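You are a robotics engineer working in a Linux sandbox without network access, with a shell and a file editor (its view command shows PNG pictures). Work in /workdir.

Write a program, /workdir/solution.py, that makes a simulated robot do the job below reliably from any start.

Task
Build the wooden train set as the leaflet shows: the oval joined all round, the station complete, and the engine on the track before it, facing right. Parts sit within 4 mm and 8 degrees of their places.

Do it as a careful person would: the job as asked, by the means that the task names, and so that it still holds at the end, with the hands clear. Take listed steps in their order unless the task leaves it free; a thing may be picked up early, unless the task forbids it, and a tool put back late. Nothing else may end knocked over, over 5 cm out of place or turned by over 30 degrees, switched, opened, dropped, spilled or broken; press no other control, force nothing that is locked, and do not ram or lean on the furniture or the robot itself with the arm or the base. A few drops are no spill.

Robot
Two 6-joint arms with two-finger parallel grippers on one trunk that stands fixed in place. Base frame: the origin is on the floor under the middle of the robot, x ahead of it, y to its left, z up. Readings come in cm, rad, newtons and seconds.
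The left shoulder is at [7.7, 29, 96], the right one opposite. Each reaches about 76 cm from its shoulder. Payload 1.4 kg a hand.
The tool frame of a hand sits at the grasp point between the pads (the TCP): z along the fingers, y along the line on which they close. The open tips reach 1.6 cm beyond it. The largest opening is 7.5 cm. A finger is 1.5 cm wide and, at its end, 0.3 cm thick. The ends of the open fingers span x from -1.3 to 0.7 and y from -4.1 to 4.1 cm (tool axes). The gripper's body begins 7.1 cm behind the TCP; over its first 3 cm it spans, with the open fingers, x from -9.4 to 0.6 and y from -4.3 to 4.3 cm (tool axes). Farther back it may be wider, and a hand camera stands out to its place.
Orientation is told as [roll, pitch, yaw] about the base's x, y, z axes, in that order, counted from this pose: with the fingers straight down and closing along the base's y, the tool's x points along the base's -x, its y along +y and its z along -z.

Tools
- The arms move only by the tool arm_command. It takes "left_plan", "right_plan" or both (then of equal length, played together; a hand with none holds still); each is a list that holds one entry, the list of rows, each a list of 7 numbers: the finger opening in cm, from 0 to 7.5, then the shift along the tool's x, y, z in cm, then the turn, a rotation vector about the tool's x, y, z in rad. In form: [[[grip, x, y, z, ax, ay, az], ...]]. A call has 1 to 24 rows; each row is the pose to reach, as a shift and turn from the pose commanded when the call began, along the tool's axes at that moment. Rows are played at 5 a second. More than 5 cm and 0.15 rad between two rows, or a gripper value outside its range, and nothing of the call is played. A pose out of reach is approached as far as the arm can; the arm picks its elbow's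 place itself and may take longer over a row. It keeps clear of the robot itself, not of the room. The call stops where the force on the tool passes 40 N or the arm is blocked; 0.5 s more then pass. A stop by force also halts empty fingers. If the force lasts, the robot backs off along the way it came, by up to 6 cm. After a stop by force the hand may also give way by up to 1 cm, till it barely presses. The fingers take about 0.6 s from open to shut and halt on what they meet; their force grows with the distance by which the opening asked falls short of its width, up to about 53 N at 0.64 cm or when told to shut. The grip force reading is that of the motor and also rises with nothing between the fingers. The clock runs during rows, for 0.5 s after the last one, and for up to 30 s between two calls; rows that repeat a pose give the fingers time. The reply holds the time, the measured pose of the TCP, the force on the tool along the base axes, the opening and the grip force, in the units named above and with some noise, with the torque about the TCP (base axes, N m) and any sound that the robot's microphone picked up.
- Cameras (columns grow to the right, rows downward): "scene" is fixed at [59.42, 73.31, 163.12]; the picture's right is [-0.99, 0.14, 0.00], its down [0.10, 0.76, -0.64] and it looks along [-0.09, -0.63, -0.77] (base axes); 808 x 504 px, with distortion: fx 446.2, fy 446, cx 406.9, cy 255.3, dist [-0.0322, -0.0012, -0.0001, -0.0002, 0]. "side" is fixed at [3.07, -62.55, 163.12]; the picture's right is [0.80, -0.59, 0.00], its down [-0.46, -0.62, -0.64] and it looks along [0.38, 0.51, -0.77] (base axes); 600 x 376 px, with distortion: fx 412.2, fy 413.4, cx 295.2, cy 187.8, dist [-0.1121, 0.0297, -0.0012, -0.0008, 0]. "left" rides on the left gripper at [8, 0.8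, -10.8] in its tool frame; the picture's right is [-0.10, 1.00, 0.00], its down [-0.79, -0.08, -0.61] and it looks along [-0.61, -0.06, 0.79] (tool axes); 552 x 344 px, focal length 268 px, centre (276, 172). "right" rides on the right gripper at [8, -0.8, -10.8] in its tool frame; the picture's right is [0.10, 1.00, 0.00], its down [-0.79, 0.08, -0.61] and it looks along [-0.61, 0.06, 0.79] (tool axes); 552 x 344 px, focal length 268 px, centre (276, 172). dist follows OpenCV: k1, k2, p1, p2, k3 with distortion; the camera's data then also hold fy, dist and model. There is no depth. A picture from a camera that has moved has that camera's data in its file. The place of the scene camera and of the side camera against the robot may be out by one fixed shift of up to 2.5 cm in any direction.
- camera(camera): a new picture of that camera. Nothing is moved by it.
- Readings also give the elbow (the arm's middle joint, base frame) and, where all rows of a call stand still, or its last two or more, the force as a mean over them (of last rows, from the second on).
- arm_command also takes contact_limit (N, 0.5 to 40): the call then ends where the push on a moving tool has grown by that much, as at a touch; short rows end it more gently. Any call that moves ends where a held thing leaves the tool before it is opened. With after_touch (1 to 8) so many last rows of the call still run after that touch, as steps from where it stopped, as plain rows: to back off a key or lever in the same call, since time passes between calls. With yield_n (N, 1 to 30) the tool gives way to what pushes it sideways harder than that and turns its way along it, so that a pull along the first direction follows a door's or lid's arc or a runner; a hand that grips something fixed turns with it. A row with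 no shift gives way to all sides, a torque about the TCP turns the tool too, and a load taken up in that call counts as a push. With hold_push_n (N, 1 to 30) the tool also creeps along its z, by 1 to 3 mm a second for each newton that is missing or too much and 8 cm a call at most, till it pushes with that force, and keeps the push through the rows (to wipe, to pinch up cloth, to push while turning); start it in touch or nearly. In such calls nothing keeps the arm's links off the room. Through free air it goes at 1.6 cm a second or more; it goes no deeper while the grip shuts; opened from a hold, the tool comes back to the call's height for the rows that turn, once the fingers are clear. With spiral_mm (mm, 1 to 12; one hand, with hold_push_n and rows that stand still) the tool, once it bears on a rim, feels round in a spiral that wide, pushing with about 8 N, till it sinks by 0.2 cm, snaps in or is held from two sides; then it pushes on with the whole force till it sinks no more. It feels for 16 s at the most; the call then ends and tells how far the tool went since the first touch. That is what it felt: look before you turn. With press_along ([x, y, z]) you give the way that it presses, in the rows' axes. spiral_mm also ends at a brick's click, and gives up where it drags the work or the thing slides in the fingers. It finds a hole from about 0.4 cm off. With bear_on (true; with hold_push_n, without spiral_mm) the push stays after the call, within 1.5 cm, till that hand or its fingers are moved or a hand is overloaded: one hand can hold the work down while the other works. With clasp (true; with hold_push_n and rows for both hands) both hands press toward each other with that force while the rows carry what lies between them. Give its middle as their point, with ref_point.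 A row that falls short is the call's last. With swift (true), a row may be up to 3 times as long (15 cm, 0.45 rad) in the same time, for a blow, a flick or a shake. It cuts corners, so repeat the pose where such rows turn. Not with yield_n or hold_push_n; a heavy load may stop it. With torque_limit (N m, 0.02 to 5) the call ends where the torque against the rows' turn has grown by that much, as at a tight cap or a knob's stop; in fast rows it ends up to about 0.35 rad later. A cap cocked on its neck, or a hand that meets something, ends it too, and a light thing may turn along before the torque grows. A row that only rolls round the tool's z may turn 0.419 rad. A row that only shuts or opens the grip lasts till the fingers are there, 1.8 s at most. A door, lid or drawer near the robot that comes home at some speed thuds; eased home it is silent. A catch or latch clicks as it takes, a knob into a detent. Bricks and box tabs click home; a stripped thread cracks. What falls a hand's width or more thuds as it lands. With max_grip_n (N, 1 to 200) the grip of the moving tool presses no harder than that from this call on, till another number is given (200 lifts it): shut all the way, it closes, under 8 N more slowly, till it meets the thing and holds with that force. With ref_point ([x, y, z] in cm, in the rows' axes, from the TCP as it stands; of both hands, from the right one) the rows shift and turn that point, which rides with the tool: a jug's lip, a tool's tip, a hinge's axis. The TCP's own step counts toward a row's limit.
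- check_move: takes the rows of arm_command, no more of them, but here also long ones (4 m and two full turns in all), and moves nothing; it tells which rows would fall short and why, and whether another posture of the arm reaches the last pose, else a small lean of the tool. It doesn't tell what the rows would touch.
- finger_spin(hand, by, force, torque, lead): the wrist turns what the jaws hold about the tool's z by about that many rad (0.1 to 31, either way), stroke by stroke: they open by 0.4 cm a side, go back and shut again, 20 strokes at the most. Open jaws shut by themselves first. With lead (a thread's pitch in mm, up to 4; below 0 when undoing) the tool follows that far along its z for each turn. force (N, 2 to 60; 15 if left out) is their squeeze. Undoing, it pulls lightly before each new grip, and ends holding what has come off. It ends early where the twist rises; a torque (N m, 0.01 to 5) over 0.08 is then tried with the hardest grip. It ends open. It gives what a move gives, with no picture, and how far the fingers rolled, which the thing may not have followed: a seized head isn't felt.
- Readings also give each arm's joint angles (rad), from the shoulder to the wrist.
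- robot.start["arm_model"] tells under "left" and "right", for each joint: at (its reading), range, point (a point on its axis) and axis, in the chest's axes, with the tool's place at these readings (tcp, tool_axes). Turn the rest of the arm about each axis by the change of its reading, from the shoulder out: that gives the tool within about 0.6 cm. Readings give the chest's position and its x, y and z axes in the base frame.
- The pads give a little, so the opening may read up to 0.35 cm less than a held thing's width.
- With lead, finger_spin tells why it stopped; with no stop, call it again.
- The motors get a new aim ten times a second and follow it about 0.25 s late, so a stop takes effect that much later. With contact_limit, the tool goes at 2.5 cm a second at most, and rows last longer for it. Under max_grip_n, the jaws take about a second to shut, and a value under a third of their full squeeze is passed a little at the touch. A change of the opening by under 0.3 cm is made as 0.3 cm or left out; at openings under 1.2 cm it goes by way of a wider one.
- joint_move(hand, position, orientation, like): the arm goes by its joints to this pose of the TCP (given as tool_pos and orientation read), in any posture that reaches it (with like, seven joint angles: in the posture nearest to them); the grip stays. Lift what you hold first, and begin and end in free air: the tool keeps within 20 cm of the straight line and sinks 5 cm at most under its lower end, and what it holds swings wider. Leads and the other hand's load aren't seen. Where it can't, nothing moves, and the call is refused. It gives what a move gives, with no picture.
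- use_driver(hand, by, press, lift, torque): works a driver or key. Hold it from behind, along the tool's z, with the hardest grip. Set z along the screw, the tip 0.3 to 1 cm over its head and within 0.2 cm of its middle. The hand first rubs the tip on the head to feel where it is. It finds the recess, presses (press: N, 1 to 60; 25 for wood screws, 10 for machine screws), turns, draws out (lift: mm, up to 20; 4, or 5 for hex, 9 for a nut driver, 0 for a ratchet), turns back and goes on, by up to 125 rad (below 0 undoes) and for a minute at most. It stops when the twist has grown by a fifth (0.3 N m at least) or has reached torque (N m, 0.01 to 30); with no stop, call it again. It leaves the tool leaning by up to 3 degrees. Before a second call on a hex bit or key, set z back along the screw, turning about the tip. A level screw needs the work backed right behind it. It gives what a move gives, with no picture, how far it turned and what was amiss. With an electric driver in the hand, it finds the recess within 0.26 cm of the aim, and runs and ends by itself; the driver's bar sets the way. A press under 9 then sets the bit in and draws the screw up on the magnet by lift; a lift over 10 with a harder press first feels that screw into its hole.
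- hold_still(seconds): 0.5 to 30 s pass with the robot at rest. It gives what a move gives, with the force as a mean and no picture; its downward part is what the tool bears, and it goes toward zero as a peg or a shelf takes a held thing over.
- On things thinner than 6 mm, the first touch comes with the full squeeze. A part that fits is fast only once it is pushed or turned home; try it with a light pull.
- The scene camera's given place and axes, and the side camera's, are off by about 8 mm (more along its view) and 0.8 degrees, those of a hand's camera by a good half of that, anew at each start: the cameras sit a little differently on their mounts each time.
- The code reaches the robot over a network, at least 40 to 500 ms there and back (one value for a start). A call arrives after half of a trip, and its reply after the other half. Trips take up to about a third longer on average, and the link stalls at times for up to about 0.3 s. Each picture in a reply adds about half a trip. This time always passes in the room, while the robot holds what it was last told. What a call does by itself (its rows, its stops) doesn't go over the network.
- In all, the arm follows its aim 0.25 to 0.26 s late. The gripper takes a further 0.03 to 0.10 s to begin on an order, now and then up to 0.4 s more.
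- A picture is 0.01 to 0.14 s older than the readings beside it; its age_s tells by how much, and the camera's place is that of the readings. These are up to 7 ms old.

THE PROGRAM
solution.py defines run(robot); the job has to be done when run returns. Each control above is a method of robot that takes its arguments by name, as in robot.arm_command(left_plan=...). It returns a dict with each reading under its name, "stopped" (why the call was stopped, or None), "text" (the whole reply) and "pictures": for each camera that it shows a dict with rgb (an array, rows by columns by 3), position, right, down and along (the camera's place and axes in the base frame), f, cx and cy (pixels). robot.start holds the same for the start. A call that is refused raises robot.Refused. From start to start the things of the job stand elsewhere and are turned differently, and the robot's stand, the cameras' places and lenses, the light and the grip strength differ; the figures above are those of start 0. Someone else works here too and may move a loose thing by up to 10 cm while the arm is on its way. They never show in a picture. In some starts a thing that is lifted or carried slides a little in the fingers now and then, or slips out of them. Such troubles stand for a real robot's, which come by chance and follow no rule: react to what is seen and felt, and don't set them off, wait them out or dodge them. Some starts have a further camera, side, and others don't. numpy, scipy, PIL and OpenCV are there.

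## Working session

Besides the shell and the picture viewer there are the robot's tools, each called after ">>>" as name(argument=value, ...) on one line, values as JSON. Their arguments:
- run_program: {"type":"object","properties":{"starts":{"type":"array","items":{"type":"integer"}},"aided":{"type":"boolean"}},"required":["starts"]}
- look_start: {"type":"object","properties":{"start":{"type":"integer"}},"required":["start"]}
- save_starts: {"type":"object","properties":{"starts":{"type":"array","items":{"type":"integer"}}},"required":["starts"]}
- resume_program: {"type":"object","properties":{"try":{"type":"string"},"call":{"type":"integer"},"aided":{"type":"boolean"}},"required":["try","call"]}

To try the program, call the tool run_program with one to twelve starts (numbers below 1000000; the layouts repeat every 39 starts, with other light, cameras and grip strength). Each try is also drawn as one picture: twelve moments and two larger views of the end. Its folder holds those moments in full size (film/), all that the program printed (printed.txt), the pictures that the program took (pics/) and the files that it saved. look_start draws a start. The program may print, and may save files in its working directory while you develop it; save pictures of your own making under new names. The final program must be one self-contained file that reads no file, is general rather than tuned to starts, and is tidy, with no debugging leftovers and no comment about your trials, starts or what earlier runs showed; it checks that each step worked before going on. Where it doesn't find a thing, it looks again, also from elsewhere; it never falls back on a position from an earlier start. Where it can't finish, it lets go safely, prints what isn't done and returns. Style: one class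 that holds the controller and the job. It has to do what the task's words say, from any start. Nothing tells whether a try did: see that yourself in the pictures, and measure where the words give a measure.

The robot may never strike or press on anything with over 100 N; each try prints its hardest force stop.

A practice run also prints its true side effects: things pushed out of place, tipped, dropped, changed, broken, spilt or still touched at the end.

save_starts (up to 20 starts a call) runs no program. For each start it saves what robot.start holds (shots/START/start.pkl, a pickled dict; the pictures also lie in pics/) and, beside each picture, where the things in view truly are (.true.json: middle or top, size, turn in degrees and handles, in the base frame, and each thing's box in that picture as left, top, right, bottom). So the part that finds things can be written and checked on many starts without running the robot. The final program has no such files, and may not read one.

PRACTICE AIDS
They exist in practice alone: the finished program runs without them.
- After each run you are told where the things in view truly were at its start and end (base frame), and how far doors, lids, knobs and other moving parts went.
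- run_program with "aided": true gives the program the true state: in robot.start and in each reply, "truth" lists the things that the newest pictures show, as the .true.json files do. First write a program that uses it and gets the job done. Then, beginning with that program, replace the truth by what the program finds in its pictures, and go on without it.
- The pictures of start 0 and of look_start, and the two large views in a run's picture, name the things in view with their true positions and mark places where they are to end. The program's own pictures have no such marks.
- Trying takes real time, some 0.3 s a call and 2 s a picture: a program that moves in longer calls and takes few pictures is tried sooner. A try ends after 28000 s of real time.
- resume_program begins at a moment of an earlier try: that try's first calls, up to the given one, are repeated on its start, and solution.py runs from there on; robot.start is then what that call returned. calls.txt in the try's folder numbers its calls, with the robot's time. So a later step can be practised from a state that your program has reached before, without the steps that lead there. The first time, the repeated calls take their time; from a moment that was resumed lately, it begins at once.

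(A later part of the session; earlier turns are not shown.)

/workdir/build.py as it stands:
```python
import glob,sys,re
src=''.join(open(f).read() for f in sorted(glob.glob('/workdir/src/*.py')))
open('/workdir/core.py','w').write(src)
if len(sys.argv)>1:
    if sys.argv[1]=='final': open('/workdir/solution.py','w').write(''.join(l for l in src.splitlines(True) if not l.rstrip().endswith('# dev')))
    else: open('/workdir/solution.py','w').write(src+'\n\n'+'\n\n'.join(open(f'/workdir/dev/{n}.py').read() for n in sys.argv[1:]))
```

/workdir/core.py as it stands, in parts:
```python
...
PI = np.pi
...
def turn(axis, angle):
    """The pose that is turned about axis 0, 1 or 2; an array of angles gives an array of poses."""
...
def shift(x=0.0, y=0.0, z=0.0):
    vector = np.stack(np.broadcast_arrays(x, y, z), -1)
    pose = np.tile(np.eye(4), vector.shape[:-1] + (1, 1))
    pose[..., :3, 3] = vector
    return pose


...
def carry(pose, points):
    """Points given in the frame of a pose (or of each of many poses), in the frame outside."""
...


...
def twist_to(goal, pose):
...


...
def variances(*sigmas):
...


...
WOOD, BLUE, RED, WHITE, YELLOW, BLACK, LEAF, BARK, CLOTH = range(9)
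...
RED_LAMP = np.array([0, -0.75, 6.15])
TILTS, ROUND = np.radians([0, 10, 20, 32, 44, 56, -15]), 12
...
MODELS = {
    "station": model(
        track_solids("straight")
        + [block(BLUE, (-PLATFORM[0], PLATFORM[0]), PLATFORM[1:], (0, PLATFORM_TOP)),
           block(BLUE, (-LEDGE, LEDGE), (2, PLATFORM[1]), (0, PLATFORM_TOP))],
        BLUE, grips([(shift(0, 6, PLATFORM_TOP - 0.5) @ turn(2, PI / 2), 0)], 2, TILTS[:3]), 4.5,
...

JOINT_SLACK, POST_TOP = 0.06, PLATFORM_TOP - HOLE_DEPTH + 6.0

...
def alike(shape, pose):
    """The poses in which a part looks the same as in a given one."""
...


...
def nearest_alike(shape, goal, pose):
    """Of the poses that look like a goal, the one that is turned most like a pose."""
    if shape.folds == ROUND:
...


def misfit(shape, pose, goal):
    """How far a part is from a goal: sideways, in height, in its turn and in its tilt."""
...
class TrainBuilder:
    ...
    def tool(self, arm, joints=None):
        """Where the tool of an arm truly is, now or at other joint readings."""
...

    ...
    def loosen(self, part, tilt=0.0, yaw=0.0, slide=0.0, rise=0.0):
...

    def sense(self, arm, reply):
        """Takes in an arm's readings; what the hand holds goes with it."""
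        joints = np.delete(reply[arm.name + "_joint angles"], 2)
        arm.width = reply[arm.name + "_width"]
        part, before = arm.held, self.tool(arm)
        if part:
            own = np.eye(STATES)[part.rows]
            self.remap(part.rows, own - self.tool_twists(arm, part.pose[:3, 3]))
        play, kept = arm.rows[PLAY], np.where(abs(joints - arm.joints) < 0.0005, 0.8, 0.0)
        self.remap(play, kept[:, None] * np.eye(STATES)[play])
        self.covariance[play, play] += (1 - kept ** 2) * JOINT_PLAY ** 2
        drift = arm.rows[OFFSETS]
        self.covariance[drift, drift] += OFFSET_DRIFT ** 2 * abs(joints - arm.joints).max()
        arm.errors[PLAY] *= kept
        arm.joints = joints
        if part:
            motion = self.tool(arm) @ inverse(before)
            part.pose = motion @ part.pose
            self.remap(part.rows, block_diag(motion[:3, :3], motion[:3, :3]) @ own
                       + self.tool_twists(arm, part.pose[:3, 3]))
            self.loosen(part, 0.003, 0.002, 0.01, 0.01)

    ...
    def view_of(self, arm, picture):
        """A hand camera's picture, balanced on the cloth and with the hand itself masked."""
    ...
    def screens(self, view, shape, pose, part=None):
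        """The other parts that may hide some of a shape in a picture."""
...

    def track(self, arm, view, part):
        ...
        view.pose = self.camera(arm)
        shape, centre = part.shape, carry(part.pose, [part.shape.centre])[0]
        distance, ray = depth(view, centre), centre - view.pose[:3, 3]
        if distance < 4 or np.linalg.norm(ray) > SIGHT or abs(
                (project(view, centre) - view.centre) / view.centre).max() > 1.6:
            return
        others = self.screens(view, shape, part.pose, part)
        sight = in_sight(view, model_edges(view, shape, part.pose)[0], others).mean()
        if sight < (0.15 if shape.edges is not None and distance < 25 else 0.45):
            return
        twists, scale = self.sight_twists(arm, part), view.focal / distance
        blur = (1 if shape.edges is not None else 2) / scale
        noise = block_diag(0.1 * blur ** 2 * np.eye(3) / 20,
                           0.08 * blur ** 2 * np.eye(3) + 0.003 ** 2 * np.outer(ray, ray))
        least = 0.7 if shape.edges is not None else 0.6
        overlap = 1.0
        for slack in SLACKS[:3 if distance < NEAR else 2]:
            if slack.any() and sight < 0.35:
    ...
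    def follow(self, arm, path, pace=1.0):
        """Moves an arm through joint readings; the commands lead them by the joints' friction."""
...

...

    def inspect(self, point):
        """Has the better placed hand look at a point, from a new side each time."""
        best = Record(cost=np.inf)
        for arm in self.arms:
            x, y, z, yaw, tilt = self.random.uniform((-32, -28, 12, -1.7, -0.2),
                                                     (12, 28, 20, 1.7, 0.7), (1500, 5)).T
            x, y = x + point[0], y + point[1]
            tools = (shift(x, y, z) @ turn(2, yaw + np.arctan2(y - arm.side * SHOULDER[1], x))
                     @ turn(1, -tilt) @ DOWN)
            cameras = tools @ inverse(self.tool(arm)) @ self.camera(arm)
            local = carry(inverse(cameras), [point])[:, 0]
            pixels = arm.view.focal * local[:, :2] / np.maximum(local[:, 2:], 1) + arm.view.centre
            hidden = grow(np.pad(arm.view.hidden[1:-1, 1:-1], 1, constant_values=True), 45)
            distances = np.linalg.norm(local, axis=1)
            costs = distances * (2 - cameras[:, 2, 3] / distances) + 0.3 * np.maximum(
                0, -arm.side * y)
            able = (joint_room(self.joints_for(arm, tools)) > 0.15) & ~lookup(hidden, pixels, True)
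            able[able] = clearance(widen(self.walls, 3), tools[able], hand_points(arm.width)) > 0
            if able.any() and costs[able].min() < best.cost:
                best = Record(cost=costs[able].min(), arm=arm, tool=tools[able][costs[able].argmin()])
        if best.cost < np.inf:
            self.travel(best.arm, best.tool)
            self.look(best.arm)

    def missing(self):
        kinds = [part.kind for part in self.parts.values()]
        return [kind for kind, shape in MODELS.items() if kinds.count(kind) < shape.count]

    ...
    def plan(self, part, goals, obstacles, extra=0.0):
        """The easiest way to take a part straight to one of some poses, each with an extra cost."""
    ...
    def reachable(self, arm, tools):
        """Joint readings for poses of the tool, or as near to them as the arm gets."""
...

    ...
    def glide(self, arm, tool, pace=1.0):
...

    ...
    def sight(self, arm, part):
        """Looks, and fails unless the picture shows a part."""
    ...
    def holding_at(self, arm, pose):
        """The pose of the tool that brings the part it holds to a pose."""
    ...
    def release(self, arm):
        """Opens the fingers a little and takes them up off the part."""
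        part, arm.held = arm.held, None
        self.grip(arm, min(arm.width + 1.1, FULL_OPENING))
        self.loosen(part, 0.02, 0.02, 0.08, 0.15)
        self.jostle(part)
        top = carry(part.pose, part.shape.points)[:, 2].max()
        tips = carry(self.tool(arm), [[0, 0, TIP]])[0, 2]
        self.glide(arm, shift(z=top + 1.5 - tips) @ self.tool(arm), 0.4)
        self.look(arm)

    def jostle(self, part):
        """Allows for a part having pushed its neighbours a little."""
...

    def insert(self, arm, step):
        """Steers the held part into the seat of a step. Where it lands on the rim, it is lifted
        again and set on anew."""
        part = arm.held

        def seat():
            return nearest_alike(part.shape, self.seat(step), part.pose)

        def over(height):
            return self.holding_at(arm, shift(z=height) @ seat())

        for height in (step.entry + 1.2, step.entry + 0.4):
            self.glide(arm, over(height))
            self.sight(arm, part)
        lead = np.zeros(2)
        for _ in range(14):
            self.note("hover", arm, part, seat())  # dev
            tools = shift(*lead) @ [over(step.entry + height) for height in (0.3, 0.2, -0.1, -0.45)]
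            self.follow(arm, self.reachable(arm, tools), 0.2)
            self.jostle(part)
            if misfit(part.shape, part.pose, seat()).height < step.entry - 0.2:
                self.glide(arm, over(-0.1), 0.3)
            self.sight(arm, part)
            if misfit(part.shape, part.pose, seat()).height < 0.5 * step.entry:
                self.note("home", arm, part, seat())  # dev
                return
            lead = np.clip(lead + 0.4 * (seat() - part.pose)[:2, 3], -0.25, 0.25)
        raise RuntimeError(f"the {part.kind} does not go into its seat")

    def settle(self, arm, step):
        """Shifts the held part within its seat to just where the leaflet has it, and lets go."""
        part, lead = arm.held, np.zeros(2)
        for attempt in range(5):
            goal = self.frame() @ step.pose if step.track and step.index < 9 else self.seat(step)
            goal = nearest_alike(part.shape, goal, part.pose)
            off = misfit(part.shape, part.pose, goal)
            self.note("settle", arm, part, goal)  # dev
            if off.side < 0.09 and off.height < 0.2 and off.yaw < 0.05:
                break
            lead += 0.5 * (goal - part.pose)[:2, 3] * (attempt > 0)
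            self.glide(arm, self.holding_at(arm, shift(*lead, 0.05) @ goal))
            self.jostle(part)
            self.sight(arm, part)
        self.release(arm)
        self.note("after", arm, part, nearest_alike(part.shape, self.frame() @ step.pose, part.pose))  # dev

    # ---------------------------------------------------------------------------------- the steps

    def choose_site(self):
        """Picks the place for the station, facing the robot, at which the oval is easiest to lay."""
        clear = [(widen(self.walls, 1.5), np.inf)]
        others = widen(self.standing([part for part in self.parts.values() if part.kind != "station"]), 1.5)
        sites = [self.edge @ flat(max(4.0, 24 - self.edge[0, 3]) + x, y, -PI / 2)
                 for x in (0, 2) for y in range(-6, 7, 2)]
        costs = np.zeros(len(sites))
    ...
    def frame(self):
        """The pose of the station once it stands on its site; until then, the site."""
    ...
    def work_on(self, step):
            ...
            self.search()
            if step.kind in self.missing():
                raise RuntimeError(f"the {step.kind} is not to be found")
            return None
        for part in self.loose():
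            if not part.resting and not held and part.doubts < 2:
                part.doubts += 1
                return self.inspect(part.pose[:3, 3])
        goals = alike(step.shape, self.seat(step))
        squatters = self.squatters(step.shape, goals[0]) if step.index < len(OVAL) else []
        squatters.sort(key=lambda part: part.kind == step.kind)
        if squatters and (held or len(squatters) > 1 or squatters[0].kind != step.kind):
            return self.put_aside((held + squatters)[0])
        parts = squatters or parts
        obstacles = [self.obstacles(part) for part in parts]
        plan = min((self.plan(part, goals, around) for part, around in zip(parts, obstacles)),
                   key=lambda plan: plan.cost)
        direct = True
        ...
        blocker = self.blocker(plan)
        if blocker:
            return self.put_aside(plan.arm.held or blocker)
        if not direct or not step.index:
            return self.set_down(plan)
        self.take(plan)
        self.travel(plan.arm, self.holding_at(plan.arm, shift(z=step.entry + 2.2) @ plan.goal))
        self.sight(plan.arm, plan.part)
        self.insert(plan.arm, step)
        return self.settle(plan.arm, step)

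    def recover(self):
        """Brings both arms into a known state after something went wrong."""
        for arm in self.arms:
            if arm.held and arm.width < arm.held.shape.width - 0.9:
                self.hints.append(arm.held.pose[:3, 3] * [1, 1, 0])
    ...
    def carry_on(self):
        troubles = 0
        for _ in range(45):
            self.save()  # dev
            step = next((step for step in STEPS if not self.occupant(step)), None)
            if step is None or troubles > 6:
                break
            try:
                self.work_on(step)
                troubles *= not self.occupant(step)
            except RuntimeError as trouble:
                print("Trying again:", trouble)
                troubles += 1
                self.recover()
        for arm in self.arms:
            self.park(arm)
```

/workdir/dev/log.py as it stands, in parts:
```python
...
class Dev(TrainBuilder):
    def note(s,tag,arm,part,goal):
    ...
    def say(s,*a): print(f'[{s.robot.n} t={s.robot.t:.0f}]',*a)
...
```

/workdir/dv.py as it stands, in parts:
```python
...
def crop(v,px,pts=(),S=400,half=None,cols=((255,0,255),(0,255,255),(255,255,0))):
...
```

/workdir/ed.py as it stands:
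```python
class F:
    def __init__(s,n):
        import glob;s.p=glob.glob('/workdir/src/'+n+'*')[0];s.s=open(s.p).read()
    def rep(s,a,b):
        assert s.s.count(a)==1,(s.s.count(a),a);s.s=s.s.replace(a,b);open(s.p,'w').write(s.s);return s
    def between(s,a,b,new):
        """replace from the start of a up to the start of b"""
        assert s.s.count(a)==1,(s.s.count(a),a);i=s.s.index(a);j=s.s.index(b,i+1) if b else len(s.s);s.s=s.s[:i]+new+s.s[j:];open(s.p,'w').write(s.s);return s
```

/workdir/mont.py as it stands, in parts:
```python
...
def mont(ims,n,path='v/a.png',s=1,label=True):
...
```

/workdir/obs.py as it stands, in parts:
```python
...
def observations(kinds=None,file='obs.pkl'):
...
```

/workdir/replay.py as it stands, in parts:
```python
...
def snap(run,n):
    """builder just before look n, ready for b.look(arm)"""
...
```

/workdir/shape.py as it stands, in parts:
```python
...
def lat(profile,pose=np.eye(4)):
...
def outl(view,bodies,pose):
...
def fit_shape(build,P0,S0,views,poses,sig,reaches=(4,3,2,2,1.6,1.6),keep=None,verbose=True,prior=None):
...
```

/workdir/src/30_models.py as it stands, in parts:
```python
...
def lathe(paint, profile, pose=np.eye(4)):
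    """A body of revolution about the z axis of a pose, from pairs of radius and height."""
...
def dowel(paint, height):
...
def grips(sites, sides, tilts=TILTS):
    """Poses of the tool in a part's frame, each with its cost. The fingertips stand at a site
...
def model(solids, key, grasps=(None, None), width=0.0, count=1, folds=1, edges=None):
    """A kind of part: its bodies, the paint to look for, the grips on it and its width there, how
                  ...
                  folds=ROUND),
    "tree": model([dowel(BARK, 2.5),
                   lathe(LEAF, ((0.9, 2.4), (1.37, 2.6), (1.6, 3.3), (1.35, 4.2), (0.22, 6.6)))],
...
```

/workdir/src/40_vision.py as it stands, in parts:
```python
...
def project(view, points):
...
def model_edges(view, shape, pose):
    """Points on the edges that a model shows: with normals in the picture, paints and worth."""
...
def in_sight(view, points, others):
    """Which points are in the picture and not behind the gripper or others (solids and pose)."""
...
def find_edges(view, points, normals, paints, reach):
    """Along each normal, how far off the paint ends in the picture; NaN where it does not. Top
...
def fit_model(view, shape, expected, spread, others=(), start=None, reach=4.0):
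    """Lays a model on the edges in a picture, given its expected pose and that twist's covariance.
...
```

View /workdir/v/a.png

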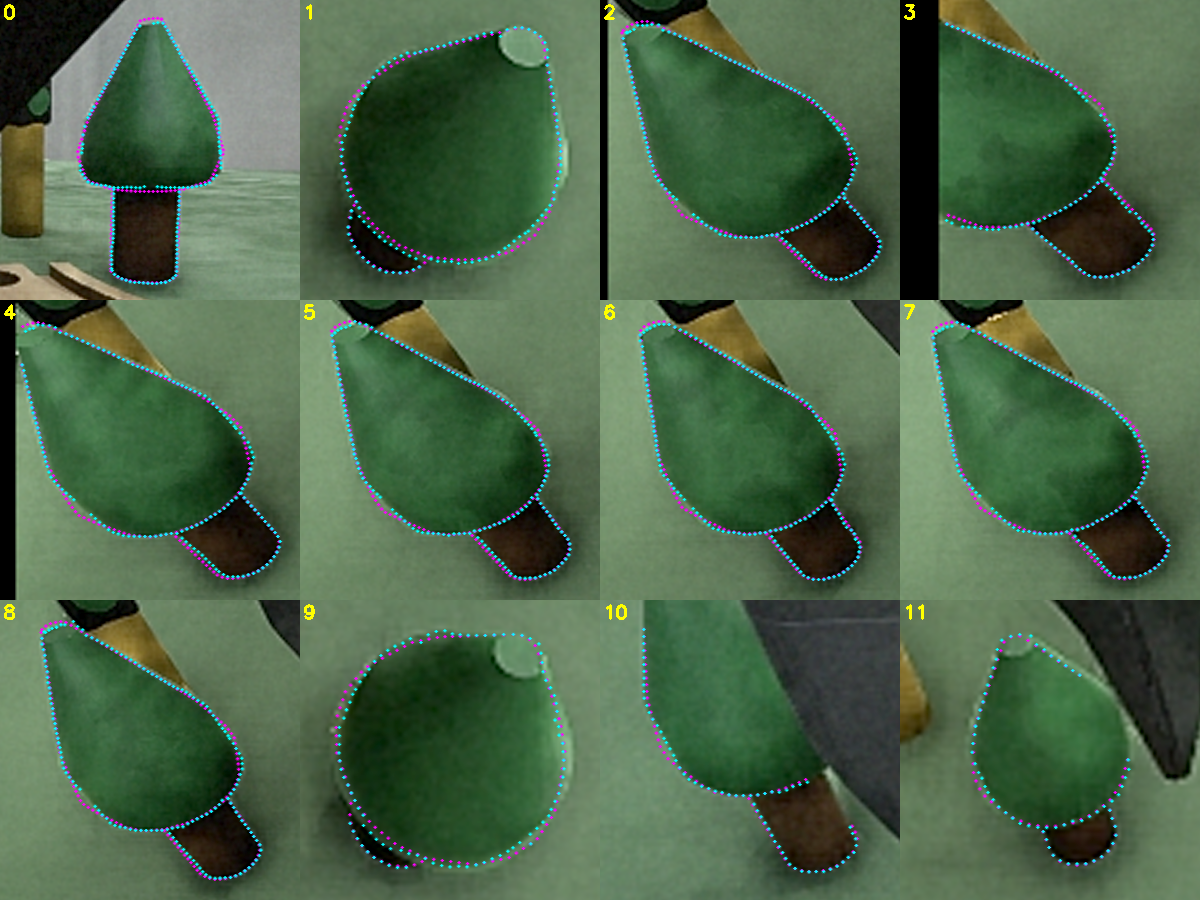

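```bash
cd /workdir && cat > t20.py <<'E'
from obs import *
from shape import *
O=[o for o in observations(['tree']) if o.d<23 and not o.others];print(len(O))
O=[o for o in O if o.run!='017']+[o for o in O if o.run=='017'][::8]
O+=[o for o in observations(['tree']) if o.run=='019' and o.n==282]*3
def tree(p,v): return [(BARK,lat(((p['r']-.1,0),(p['r'],.1),(p['r'],p['z0']+.05)))),(LEAF,lat(((p['r0'],p['z0']),(p['r1'],p['z1']),(p['r2'],p['z2']),(p['r3'],p['z3']),(p['r4'],p['h']))))]
p,P,data=fit_shape(tree,dict(r=.75,z0=2.4,r0=1.3,r1=1.6,z1=2.8,r2=1.5,z2=4.0,r3=1.0,z3=5.2,r4=.35,h=6.6),{'*':.2,'r':.02,'h':.02},[o.view for o in O],[o.pose for o in O],[.01,.01,.1,.2,.2,.1],reaches=(4,3,3,2,2,1.6,1.6))
ims=[]
for o,Q,d in list(zip(O,P,data))[-12:]:
    q,n,pa,_=outl(o.view,tree(p,0),Q);px=project(o.view,q);ims.append(crop(o.view,px,[px,d[0]],S=300))
mont(ims,4,s=1)
E
python3 t20.py
```

```text
8Traceback (most recent call last):
  File "/workdir/t20.py", line 7, in <module>
    p,P,data=fit_shape(tree,dict(r=.75,z0=2.4,r0=1.3,r1=1.6,z1=2.8,r2=1.5,z2=4.0,r3=1.0,z3=5.2,r4=.35,h=6.6),{'*':.2,'r':.02,'h':.02},[o.view for o in O],[o.pose for o in O],[.01,.01,.1,.2,.2,.1],reaches=(4,3,3,2,2,1.6,1.6))
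             ~~~~~~~~~^^^^^^^^^^^^^^^^^^^^^^^^^^^^^^^^^^^^^^^^^^^^^^^^^^^^^^^^^^^^^^^^^^^^^^^^^^^^^^^^^^^^^^^^^^^^^^^^^^^^^^^^^^^^^^^^^^^^^^^^^^^^^^^^^^^^^^^^^^^^^^^^^^^^^^^^^^^^^^^^^^^^^^^^^^^^^^^^^^^^^^^^^^^^^^^^^^^^^^^^^^
  File "/workdir/shape.py", line 28, in fit_shape
    p,n,pa,own=p[ok],n[ok],pa[ok],own[ok];px=project(v,p);off=find_edges(v,px,n,pa,reach);ok=np.isfinite(off)
                                                              ~~~~~~~~~~^^^^^^^^^^^^^^^^^
  File "/workdir/core.py", line 538, in find_edges
    pixels, least = project(view, points), PAINT_LEAST[paints]
                    ~~~~~~~^^^^^^^^^^^^^^
  File "/workdir/core.py", line 426, in project
    local = (points - view.pose[:3, 3]) @ view.pose[:3, :3]
             ~~~~~~~^~~~~~~~~~~~~~~~~~
ValueError: operands could not be broadcast together with shapes (199,2) (3,) 
```

View /workdir/v/a.png

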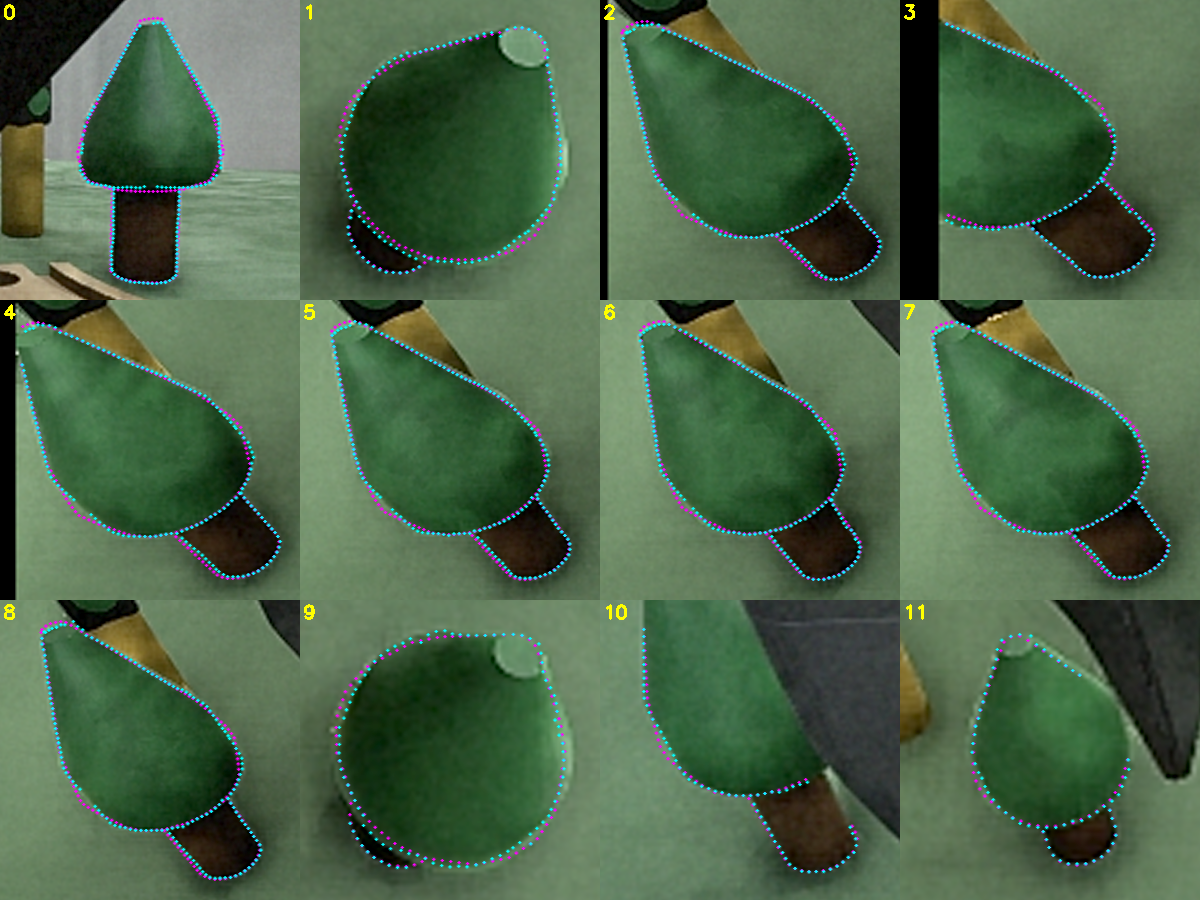

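```bash
cd /workdir && sed -i 's/off=find_edges(v,px,n,pa,reach)/off=find_edges(v,p,n,pa,reach)/' shape.py && sed -i 's/ and not o.others\]/]/' t20.py && python3 t20.py
```

```text
52
reach 4 n 3246 mad 0.199 in 0.89
reach 3 n 3217 mad 0.172 in 0.92
reach 3 n 3221 mad 0.158 in 0.91
reach 2 n 3222 mad 0.157 in 0.92
reach 2 n 3229 mad 0.147 in 0.92
reach 1.6 n 3212 mad 0.150 in 0.91
reach 1.6 n 3208 mad 0.145 in 0.93
r=0.735(0.00), z0=2.586(0.01), r0=1.365(0.01), r1=1.548(0.00), z1=2.831(0.01), r2=1.477(0.00), z2=4.102(0.01), r3=0.990(0.08), z3=5.108(0.16), r4=0.278(0.00), h=6.575(0.01)
```

```bash
cd /workdir && python3 - <<'E'
from ed import F
f=F('30')
f.between('''    "tree": model(''','}\n','''    "tree": model([dowel(BARK, 2.7),
                   lathe(LEAF, ((1.38, 2.6), (1.57, 2.83), (1.49, 4.08), (0.29, 6.6)))],
                  LEAF, grips([(shift(z=2.2), 0)], ROUND), 3.15, count=2, folds=ROUND),
''')
f=F('45')
f.rep("JOINT_SLACK, POST_TOP = 0.06,","JOINT_SLACK, POST_TOP = 0.045,")
f=F('50')
f.rep("""        if sight < (0.15 if shape.edges is not None and distance < 25 else 0.45):
""","""        if sight < (0.45 if distance > 25 else 0.25 if shape.edges is None else 0.15):
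""")
f=F('60')
f.between("    def inspect(self, point):","        best = Record(cost=np.inf)",'''    def inspect(self, point, facing=(0, 0, 1)):
        """Has the better placed hand look at a point that faces some way, from a new side each time."""
''')
f.rep("""            costs = distances * (2 - cameras[:, 2, 3] / distances) + 0.3 * np.maximum(
                0, -arm.side * y)
""","""            costs = (2 * distances - (cameras[:, :3, 3] - point) @ facing
                     + 0.3 * np.maximum(0, -arm.side * y))
""")
f.between("    def insert(self, arm, step):","    # ---------------------------------------------------------------------------------- the steps",'''    def insert(self, arm, step):
        """Steers the held part into the mouth of its seat. Where it lands on the rim, it is lifted
        again and set on anew."""
        part, lead = arm.held, np.zeros(2)

        def seat():
            return nearest_alike(part.shape, self.seat(step), part.pose)

        def over(height):
            return self.holding_at(arm, shift(*lead, max(step.entry + height, -0.15)) @ seat())

        for height in (1.2, 0.4):
            self.glide(arm, over(height))
            self.sight(arm, part)
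        for _ in range(14):
            self.note("hover", arm, part, seat())  # dev
            tools = np.array([over(height) for height in (0.3, 0.2, -0.1, -0.4, -0.65)])
            self.follow(arm, self.reachable(arm, tools), 0.2)
            self.jostle(part)
            self.sight(arm, part)
            if misfit(part.shape, part.pose, seat()).height < max(step.entry - 0.3, step.entry / 2):
                self.note("home", arm, part, seat())  # dev
                return
            lead = np.clip(lead + 0.4 * (seat() - part.pose)[:2, 3], -0.25, 0.25)
        raise RuntimeError(f"the {part.kind} does not go into its seat")

    def settle(self, arm, step):
        """Shifts the held piece of track within its joints to just where the leaflet has it."""
        part, lead = arm.held, np.zeros(2)
        for attempt in range(5):
            goal = self.frame() @ step.pose if step.index < 9 else self.seat(step)
            off = misfit(part.shape, part.pose, goal)
            self.note("settle", arm, part, goal)  # dev
            if off.side < 0.08 + 0.015 * attempt and off.height < 0.3:
                break
            lead += 0.5 * (goal - part.pose)[:2, 3] * (attempt > 0)
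            self.glide(arm, self.holding_at(arm, shift(*lead, 0.12) @ goal), 0.5)
            self.jostle(part)
            self.sight(arm, part)

''')
f.rep("""        self.insert(plan.arm, step)
        return self.settle(plan.arm, step)
""","""        self.insert(plan.arm, step)
        if step.track:
            self.settle(plan.arm, step)
        self.release(plan.arm)
        self.note("after", plan.arm, plan.part, nearest_alike(step.shape, self.frame() @ step.pose, plan.part.pose))  # dev
        return None
""")
f.rep("""        goals = alike(step.shape, self.seat(step))
        squatters""","""        if step.kind == "signal" and not held:
            self.find_front(parts[0])
        goals = alike(step.shape, self.seat(step))
        squatters""")
f.rep("""    def missing(self):""",'''    def find_front(self, signal):
        """Looks at the faces of the signal till it is plain which of them bears the lamps."""
        tried = np.zeros((0, 3))
        while len(tried) < 4 and signal.lamps.max() < 1 and np.sort(signal.lamps)[-2] > -1:
            normals = -(signal.pose @ turn(2, np.arange(4) * PI / 2))[:, :3, 1]
            merits = -abs(signal.lamps) - normals[:, 0] - 3 * (normals @ tried.T > 0.7).sum(1)
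            tried = np.vstack([tried, normals[merits.argmax()]])
            self.inspect(carry(signal.pose, [RED_LAMP])[0], 1.6 * tried[-1])
            self.say("lamps", signal.lamps)  # dev

    def missing(self):''')
f=F('50')
f.rep("self.loosen(part, 0.003, 0.002, 0.01, 0.01)","self.loosen(part, 0.003, 0.002, 0.01, 0.01)")
f=F('60')
f.rep("self.loosen(part, 0.02, 0.02, 0.08, 0.15)","self.loosen(part, 0.02, 0.02, 0.08, 0.4)")
f.rep("troubles > 6","troubles > 3")
E
python3 build.py rec log main; python3 obs.py;  echo /workdir/runs/020_start9/S0439.pkl > resume.txt
```

```text
('engine', np.False_) 2 [0.83 0.83 0.84 0.85] shift mm [0.4 0.5]
('engine', np.True_) 13 [0.79 0.8  0.88 0.93] shift mm [0.5 0.6]
('post', np.False_) 36 [0.83 0.88 0.93 1.  ] shift mm [0.5 1.5]
('post', np.True_) 17 [0.61 0.66 0.88 0.95] shift mm [0.5 1.2]
('roof', np.False_) 47 [0.7  0.87 0.91 0.97] shift mm [0.2 0.5]
('roof', np.True_) 7 [0.88 0.96 0.99 1.  ] shift mm [0.2 0.5]
('signal', np.False_) 5 [0.77 0.81 0.93 0.96] shift mm [0.4 0.5]
('signal', np.True_) 61 [0.79 0.85 0.96 0.97] shift mm [0.4 1.5]
('tree', np.False_) 12 [0.89 0.91 0.96 0.99] shift mm [0.7 1.1]
('tree', np.True_) 52 [0.73 0.92 0.95 0.96] shift mm [1.1 1.7]
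```

>>> resume_program(try="020_start9", call=439)

```text
start 9: the program ran to its end; ended at 1054 s after 261 calls; force stops 0; side effects: rail curve8 is still touched; picture: runs/021_start9/film.png
truly, at the start (base frame, cm): toy station middle [35.5, 13.5, 74.9], turned -86.0 degrees; curved track middle [50.5, -13.8, 74.6], turned 163.0 degrees; curved track middle [46.0, -4.0, 74.6], turned 169.0 degrees; curved track middle [40.0, -16.3, 74.6], turned -101.0 degrees; curved track middle [27.9, -9.8, 74.6], turned -90.0 degrees; straight track middle [36.0, -29.2, 74.6], turned -12.0 degrees; curved track middle [39.6, 58.3, 74.6], turned 6.0 degrees; curved track middle [58.1, 35.9, 74.6], turned -82.0 degrees; curved track middle [44.2, 30.5, 74.6], turned -32.0 degrees; curved track middle [33.0, 41.8, 74.6], turned -47.0 degrees; toy engine middle [26.3, 56.5, 76.6], turned 76.0 degrees; roof post middle [47.9, 7.2, 77.0], turned 112.0 degrees; roof post middle [61.4, -32.7, 77.0], turned -171.0 degrees; toy signal middle [54.5, -25.1, 77.5], turned -95.0 degrees; toy tree middle [52.0, 59.6, 77.3], turned -42.0 degrees; toy tree middle [48.7, -23.2, 77.3], turned -131.0 degrees
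truly, at the end (base frame, cm): toy station middle [30.2, 5.7, 74.9], turned -92.0 degrees; curved track middle [26.4, 16.2, 74.6], turned -113.0 degrees; curved track middle [39.9, -9.4, 74.6], turned 25.0 degrees; curved track middle [44.9, -3.8, 74.6], turned 68.0 degrees; curved track middle [26.6, -5.6, 74.6], turned -65.0 degrees; straight track middle [45.6, 7.6, 74.6], turned 92.0 degrees; curved track middle [31.3, 22.2, 74.6], turned -151.0 degrees; curved track middle [44.2, 18.1, 74.6], turned 113.0 degrees; curved track middle [38.7, 23.1, 74.6], turned 159.0 degrees; curved track middle [24.0, -39.7, 93.7], turned -18.0 degrees; toy engine middle [25.4, 5.7, 77.5], turned -92.0 degrees; roof post middle [35.4, 32.3, 77.0], turned 127.0 degrees; roof post middle [61.4, -32.7, 77.0], turned -171.0 degrees; toy signal middle [37.3, -18.5, 77.5], turned -58.0 degrees; toy tree middle [41.7, 32.6, 77.3], turned -90.0 degrees; toy tree middle [35.6, 13.0, 77.8], turned -38.0 degrees
.7]mm rot=[-0.   0.2  0. ] q=0.93 lead=[  2.  24.  10. -32.   1.   4.]
  [647] hover curve d=[-0.7 -0.4 11.8]mm rot=[-0.   0.2  0.2] q=0.92 lead=[  2.  27.   7. -31.  -0.   6.]
  [649] hover curve d=[ 0.4  1.1 11.5]mm rot=[ 0.1  0.  -0.1] q=0.94 lead=[  2.  24.   8. -27.   2.  -2.]
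  [651] hover curve d=[ 0.4  0.3 11.7]mm rot=[ 0.1  0.  -0.1] q=0.94 lead=[  3.  26.   7. -26.   2.   0.]
  [653] hover curve d=[-1.4 -1.1 11.9]mm rot=[-0.1  0.4  0. ] q=0.93 lead=[  0.  26.   7. -35.   4.   4.]
  [655] hover curve d=[-0.2  1.  11.9]mm rot=[ 0.1 -0.  -0. ] q=0.93 lead=[ -2.  28.   6. -25.   1.  -2.]
  [657] hover curve d=[-0.7  0.4 11.9]mm rot=[0.  0.3 0.2] q=0.93 lead=[  2.  25.   8. -32.   2.   4.]
Trying again: the curve does not go into its seat
[662 t=989] step 1 curve [24.4  -5.65] 0.7583144157326578 True
  [668] hover curve d=[-1.1 -0.9 13. ]mm rot=[-0.1  0.3 -0. ] q=0.94 lead=[ 1. -2. -2.  4.  2.  1.]
  [670] hover curve d=[-0.5 -0.5 11.7]mm rot=[0.1 0.  0. ] q=0.94 lead=[  3.  28.   3. -26.  -1.   1.]
  [672] hover curve d=[-0.5 -1.3 11.9]mm rot=[-0.   0.1  0.1] q=0.93 lead=[  1.  29.   4. -29.   3.   5.]
  [674] hover curve d=[ 1.5  0.4 11.6]mm rot=[ 0.1 -0.  -0.3] q=0.94 lead=[  2.  27.   6. -23.   1.  -1.]
  [676] hover curve d=[ 0.2  0.1 11.7]mm rot=[ 0.1  0.2 -0.2] q=0.94 lead=[  5.  25.   7. -29.   2.   0.]
  [678] hover curve d=[ 0.5  0.3 11.9]mm rot=[ 0.1  0.1 -0.1] q=0.94 lead=[  6.  25.   9. -28.   3.   4.]
  [680] hover curve d=[ 0.1  0.  11.8]mm rot=[ 0.   0.2 -0.2] q=0.94 lead=[  2.  24.  10. -30.   3.   1.]
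  [682] hover curve d=[-2.1  0.6 11.8]mm rot=[-0.   0.1  0.1] q=0.93 lead=[ -1.  28.   6. -29.  -0.  -1.]
  [684] hover curve d=[-0.4  0.9 11.7]mm rot=[0.1 0.1 0.2] q=0.93 lead=[ -0.  24.   7. -28.   1.   2.]
  [686] hover curve d=[-1.4 -0.6 12. ]mm rot=[-0.   0.5  0.1] q=0.93 lead=[  0.  26.   6. -34.   4.   3.]
  [688] hover curve d=[-0.9 -0.7 12.1]mm rot=[0.1 0.4 0.1] q=0.93 lead=[  2.  28.   4. -31.   5.   4.]
  [690] hover curve d=[-0.2 -0.2 11.9]mm rot=[0.  0.4 0.2] q=0.93 lead=[ -1.  27.   8. -31.   6.   4.]
  [692] hover curve d=[ 0.8  0.4 11.7]mm rot=[0.1 0.3 0.1] q=0.94 lead=[  0.  25.   6. -28.   5.   4.]
  [694] hover curve d=[-0.3 -0.4 11.9]mm rot=[-0.   0.3  0.1] q=0.93 lead=[  3.  28.   6. -31.   3.   3.]
Trying again: the curve does not go into its seat
[700 t=1053] END sta 0.0/0.0/0, CURVE, CURVE, CURVE, CURVE, STRAIGHT, CURVE, CURVE, cur 10.6/-0.1/3, cur 5.2/-0.1/1, eng 1.5/-0.5/1, SIGNAL, TREE, TREE, POST, POST, ROOF
```

```bash
cd /workdir; cut -c1-130 runs/021_start9/printed.txt | head -75
```

```text
[442 t=639] lamps [ 0.   -3.64 -1.8  -0.14]
[444 t=642] lamps [ 0.   -3.64 -1.03 -0.89]
[446 t=646] lamps [ 0.   -3.64 -1.03 -1.6 ]
[446 t=646] step 11 signal [ 53.14 -25.94] 0.4693922390180876 True
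  [453] grip signal d=[ 0.4 -0.8  1.1]mm rot=[-0.1 -0.   0. ] q=0.95 lead=[-1.  7. -1.  2.  2. -2.]
  [455] held signal d=[ 0.1 -0.6  0.9]mm rot=[-0.2  0.1 -0.7] q=0.96 lead=[  1.  -0.  11. -10.   3.  -1.]
  [457] lifted signal d=[ 0.1 -0.5  0.8]mm rot=[-0.1  0.  -0.7] q=0.97 lead=[ 1. -9.  2. -1.  0. -0.]
  [464] hover signal d=[-0.2 -0.5 16.4]mm rot=[-0.2 -0.1 -0.1] q=0.96 lead=[-1.  7.  6. -7. -5. -6.]
  [466] home signal d=[-0.4 -0.7  6.3]mm rot=[-0.2 -0.1 -0.1] q=0.92 lead=[-2.  9.  1. -5. -4. -3.]
  [469] after signal d=[-0.6  0.9 -6. ]mm rot=[-0.   0.   0.3] q=0.89 lead=[ -1. -13.   6.  -4.   0.  -0.]
[469 t=682] step 12 tree [ 47.32 -24.05] 1.1495601446285282 True
  [475] grip tree d=[1.4 0.8 0.5]mm rot=[-0.  -0.2 -0.2] q=0.92 lead=[ 3.  8.  0. -4.  3.  6.]
  [477] held tree d=[2.5 0.2 2. ]mm rot=[ 0.1 -0.2  0. ] q=0.92 lead=[ 3.  8. -7.  3. -0.  0.]
  [479] lifted tree d=[1.8 1.2 2.1]mm rot=[ 1.7 -0.8 -0.7] q=0.64 lead=[  2. -11.  -2.   1.  -0.   1.]
  [485] hover tree d=[-1.6 -1.8 14.4]mm rot=[-0.3  0.   0. ] q=0.68 lead=[-3. 10. -7. -1. -4. -4.]
Trying again: the tree is not where it was expected
[490 t=708] step 12 tree [34.78 13.41] 0.17388975190065392 True
  [496] hover tree d=[-1.2 -1.9 15.1]mm rot=[-0.5  0.3 -0. ] q=0.72 lead=[ -0.   4.   5. -11.  -1.  -0.]
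Trying again: the tree is not where it was expected
[501 t=720] step 12 tree [34.57 13.14] 0.1733340633554819 True
  [507] hover tree d=[-0.3 -0.5 15.6]mm rot=[-0.2  0.1  0. ] q=0.69 lead=[-0.  6.  4. -7.  0.  1.]
  [509] hover tree d=[ 0.7  0.8 12. ]mm rot=[ 0.1 -0.1 -0. ] q=0.73 lead=[ -0.  11.  12. -20.  -0.   1.]
  [511] home tree d=[-0.2 -0.3  6.5]mm rot=[ 0.1 -0.1  0. ] q=0.63 lead=[ 1. 11. -2.  1. -0. -1.]
  [514] after tree d=[ 1.5  1.7 -6. ]mm rot=[-0.1  0.   0. ] q=0.82 lead=[ 1. -9. -5.  3. -1.  0.]
[514 t=736] step 13 tree [52.49 58.86] 1.2916200844519417 True
  [525] grip tree d=[ 1.7 -0.1  2.3]mm rot=[ 0.2 -0.2 -0. ] q=0.90 lead=[ 2. -8. -5.  2.  1.  2.]
  [527] held tree d=[2.5 1.6 0.9]mm rot=[ 0.7  0.2 -0.6] q=0.63 lead=[ 2. -6. -2. -3. -1.  2.]
  [529] lifted tree d=[2.4 1.5 1.2]mm rot=[ 0.8  0.1 -0.8] q=0.65 lead=[  0. -12.  -1.   3.   0.   0.]
  [535] hover tree d=[-0.9  1.7 14.8]mm rot=[0.3 0.2 0. ] q=0.64 lead=[ 1.  4. -1. -7.  0.  1.]
Trying again: the tree is not where it was expected
[540 t=776] aside tree [34.68 -1.57] 1.1929537403222155
  [542] over tree d=[-0.3  0.8 19.5]mm rot=[-0.   0.2  0.1] q=0.61 lead=[ 3.  2.  5. -2.  2. -1.]
  [543] down tree d=[-1.1 -0.6 -0.9]mm rot=[ 0.   0.  -0.1] q=0.61 lead=[-0.  9. -1.  0. -1.  0.]
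[552 t=803] step 11 signal [28.59 -1.59] 1.051957742325225 False
  [565] grip signal d=[-2.  10.8  1.3]mm rot=[-0.   0.2 14.2] q=1.00 lead=[ 7.  2.  3.  9. -4.  6.]
  [567] held signal d=[-4.2  2.4 -0.6]mm rot=[0.3 0.3 0.7] q=1.00 lead=[ 3.  2.  7.  9. -5.  4.]
  [569] lifted signal d=[-8.2  1.8 -0.3]mm rot=[-0.6  0.1  1.1] q=0.78 lead=[ 4. -6. -5.  2. -2.  4.]
  [571] over signal d=[-1.5 -0.8 18.4]mm rot=[-0.2  0.3 -0.1] q=1.00 lead=[-3.  5. -0.  3. -1.  4.]
  [572] down signal d=[-0.2  0.2 -0.7]mm rot=[-0.1 -0.   0.3] q=1.00 lead=[-2.  7.  2. -2. -2.  1.]
[575 t=853] step 1 curve [ 30.62 -10.84] 1.5960402297634202 True
  [584] grip curve d=[-0.4 -0.5 -0.5]mm rot=[-0.1  0.2 -0.1] q=0.94 lead=[-2.  1. -4.  4. -1.  2.]
  [586] held curve d=[ 0.5 -0.  -0.1]mm rot=[ 0.2  0.1 -0.7] q=0.90 lead=[-0. -0. -4.  2. -1. -3.]
  [588] lifted curve d=[ 0.5 -0.   0.1]mm rot=[ 0.2  0.  -0.7] q=0.79 lead=[-1. -4. -8.  6.  2.  1.]
  [594] hover curve d=[-0.7 -0.4 14.5]mm rot=[-0.2  0.3  0.2] q=0.95 lead=[ 3. -0.  5. -4. -0.  5.]
  [596] hover curve d=[ 0.5  0.1 11.7]mm rot=[ 0.1 -0.1 -0.1] q=0.92 lead=[ -4.  26.   7. -25.   1.   0.]
  [598] hover curve d=[ 0.5  0.9 11.7]mm rot=[ 0.1 -0.  -0.2] q=0.92 lead=[ -0.  24.   9. -27.   0.  -4.]
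  [600] hover curve d=[-0.4  0.2 11.6]mm rot=[ 0.  0. -0.] q=0.94 lead=[ -0.  24.   9. -28.   1.  -1.]
  [602] hover curve d=[-1.1 -0.3 11.8]mm rot=[0.1 0.2 0.1] q=0.93 lead=[  1.  27.   9. -30.   3.   1.]
  [604] hover curve d=[-0.9  0.3 11.9]mm rot=[0.1 0.2 0.1] q=0.93 lead=[ -3.  25.   8. -31.   3.   1.]
  [606] hover curve d=[-0.3 -0.4 11.9]mm rot=[-0.1  0.1  0.2] q=0.93 lead=[ -0.  26.  10. -32.  -2.   1.]
  [608] hover curve d=[-0.1 -0.1 11.7]mm rot=[0.2 0.  0.2] q=0.95 lead=[  1.  27.   4. -25.   2.   2.]
  [610] hover curve d=[ 0.4  0.1 11.7]mm rot=[ 0.1  0.2 -0. ] q=0.94 lead=[  2.  25.   8. -28.   3.   2.]
  [612] hover curve d=[ 0.  -0.4 11.9]mm rot=[ 0.1  0.3 -0.1] q=0.94 lead=[ -1.  27.   8. -30.   4.  -1.]
  [614] hover curve d=[ 0.3 -0.7 11.8]mm rot=[ 0.2  0.1 -0.1] q=0.95 lead=[  4.  27.   3. -25.   4.   2.]
  [616] hover curve d=[ 1.  -0.6 11.8]mm rot=[-0.1  0.1  0. ] q=0.95 lead=[ -1.  26.   9. -30.  -2.   4.]
  [618] hover curve d=[-1.3 -0.1 11.7]mm rot=[-0.1  0.3  0.2] q=0.94 lead=[  2.  25.   8. -33.   2.   4.]
  [620] hover curve d=[-1.3 -0.1 11.8]mm rot=[-0.1  0.4 -0.1] q=0.95 lead=[ -0.  27.   6. -33.   3.  -1.]
Trying again: the curve does not go into its seat
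[625 t=930] step 1 curve [24.46 -5.59] 0.7553309778793039 True
  [631] hover curve d=[-1.5 -0.9 15. ]mm rot=[0.1 0.2 0.1] q=0.92 lead=[ 0.  7. -4.  2.  5.  6.]
  [633] hover curve d=[-1.2 -0.7 11.8]mm rot=[0.1 0.1 0.1] q=0.92 lead=[ -0.  28.   2. -27.   3.   1.]
  [635] hover curve d=[-0.6  0.4 11.8]mm rot=[0.1 0.1 0.1] q=0.92 lead=[ -1.  28.   7. -28.   2.   1.]
  [637] hover curve d=[-0.8 -0.5 11.8]mm rot=[0.1 0.  0.2] q=0.91 lead=[  0.  31.  -0. -24.   0.   3.]
  [639] hover curve d=[ 0.9  0.9 11.8]mm rot=[ 0.2 -0.1  0.2] q=0.91 lead=[  1.  27.   5. -23.   2.   4.]
  [641] hover curve d=[ 0.9 -0.3 11.6]mm rot=[-0.  -0.1  0.2] q=0.94 lead=[ -2.  26.  10. -28.  -2.   4.]
  [643] hover curve d=[ 0.5 -0.5 11.8]mm rot=[0.  0.1 0.1] q=0.94 lead=[  5.  26.   8. -30.   1.   4.]
  [645] hover curve d=[ 0.3 -0.6 11.7]mm rot=[-0.   0.2  0. ] q=0.93 lead=[  2.  24.  10. -32.   1.   4.]
  [647] hover curve d=[-0.7 -0.4 11.8]mm rot=[-0.   0.2  0.2] q=0.92 lead=[  2.  27.   7. -31.  -0.   6.]
  [649] hover curve d=[ 0.4  1.1 11.5]mm rot=[ 0.1  0.  -0.1] q=0.94 lead=[  2.  24.   8. -27.   2.  -2.]
  [651] hover curve d=[ 0.4  0.3 11.7]mm rot=[ 0.1  0.  -0.1] q=0.94 lead=[  3.  26.   7. -26.   2.   0.]
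  [653] hover curve d=[-1.4 -1.1 11.9]mm rot=[-0.1  0.4  0. ] q=0.93 lead=[  0.  26.   7. -35.   4.   4.]
  [655] hover curve d=[-0.2  1.  11.9]mm rot=[ 0.1 -0.  -0. ] q=0.93 lead=[ -2.  28.   6. -25.   1.  -2.]
  [657] hover curve d=[-0.7  0.4 11.9]mm rot=[0.  0.3 0.2] q=0.93 lead=[  2.  25.   8. -32.   2.   4.]
Trying again: the curve does not go into its seat
[662 t=989] step 1 curve [24.4  -5.65] 0.7583144157326578 True
```

```bash
cd /workdir && cat > lc.py <<'E'
# lc.py run kind n1 n2 ...: close crops of the fit of the nearest part of a kind
from replay import *
run,kind=sys.argv[1:3];ims=[];r=glob.glob('runs/'+run+'*')[0];ns=[int(f[-8:-4]) for f in sorted(glob.glob(r+'/K*.pkl'))];sel=[]
for a in sys.argv[3:]:
    lo,hi=(map(int,a.split('-')) if '-' in a else (int(a),int(a)));sel+=[n for n in ns if lo<=n<=hi]
for n in sel:
    b,arm,pic=snap(run,n);v=b.view_of(arm,pic);v.rgb=pic['rgb'];m=MODELS[kind]
    c=[p for p in b.parts.values() if p.kind==kind]
    if not c: continue
    p=min(c,key=lambda p:np.linalg.norm(p.pose[:3,3]-b.tool(arm)[:3,3]));oth=b.screens(v,m,p.pose,p)
    f=fit_model(v,m,p.pose,variances([.03]*3,[.15]*3),oth,None,4);Q=f.pose if f else p.pose
    P,N,pa,w=model_edges(v,m,Q);allp=project(v,P);k=in_sight(v,P,oth);P,N,pa=P[k],N[k],pa[k];px=project(v,P);of=find_edges(v,P,N,pa,2) if k.any() else px[:,0]
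    ims.append(crop(v,allp,[px,px+of[:,None]*N],S=330));print(n,f and (round(f.quality,2),round(float(f.sight),2),(twist_to(Q,p.pose)[3:]*10).round(1).tolist()))
mont(ims,4,s=1,label=[str(n) for n in sel])
E
python3 lc.py 021 tree 472-490 507-514
```

```text
473 (np.float64(0.93), 1.0, [-0.8, 0.7, -0.8])
477 (np.float64(0.71), 0.72, [-1.2, 1.1, 0.7])
479 (np.float64(0.63), 0.72, [-1.1, 1.1, 0.5])
481 (np.float64(0.75), 0.72, [-0.4, -0.5, 0.6])
483 (np.float64(0.71), 0.72, [0.0, 0.1, -0.2])
485 (np.float64(0.65), 0.74, [-0.3, -0.7, -1.0])
487 (np.float64(0.59), 0.58, [-0.1, -0.0, 0.4])
490 (np.float64(0.73), 0.72, [-0.3, -0.4, 0.3])
507 (np.float64(0.71), 0.72, [-0.0, -0.1, 0.0])
509 (np.float64(0.72), 0.72, [-0.1, -0.1, 0.2])
511 (np.float64(0.62), 0.59, [-0.0, 0.3, 0.0])
514 (np.float64(0.31), 0.81, [-0.2, -0.2, -2.3])
```

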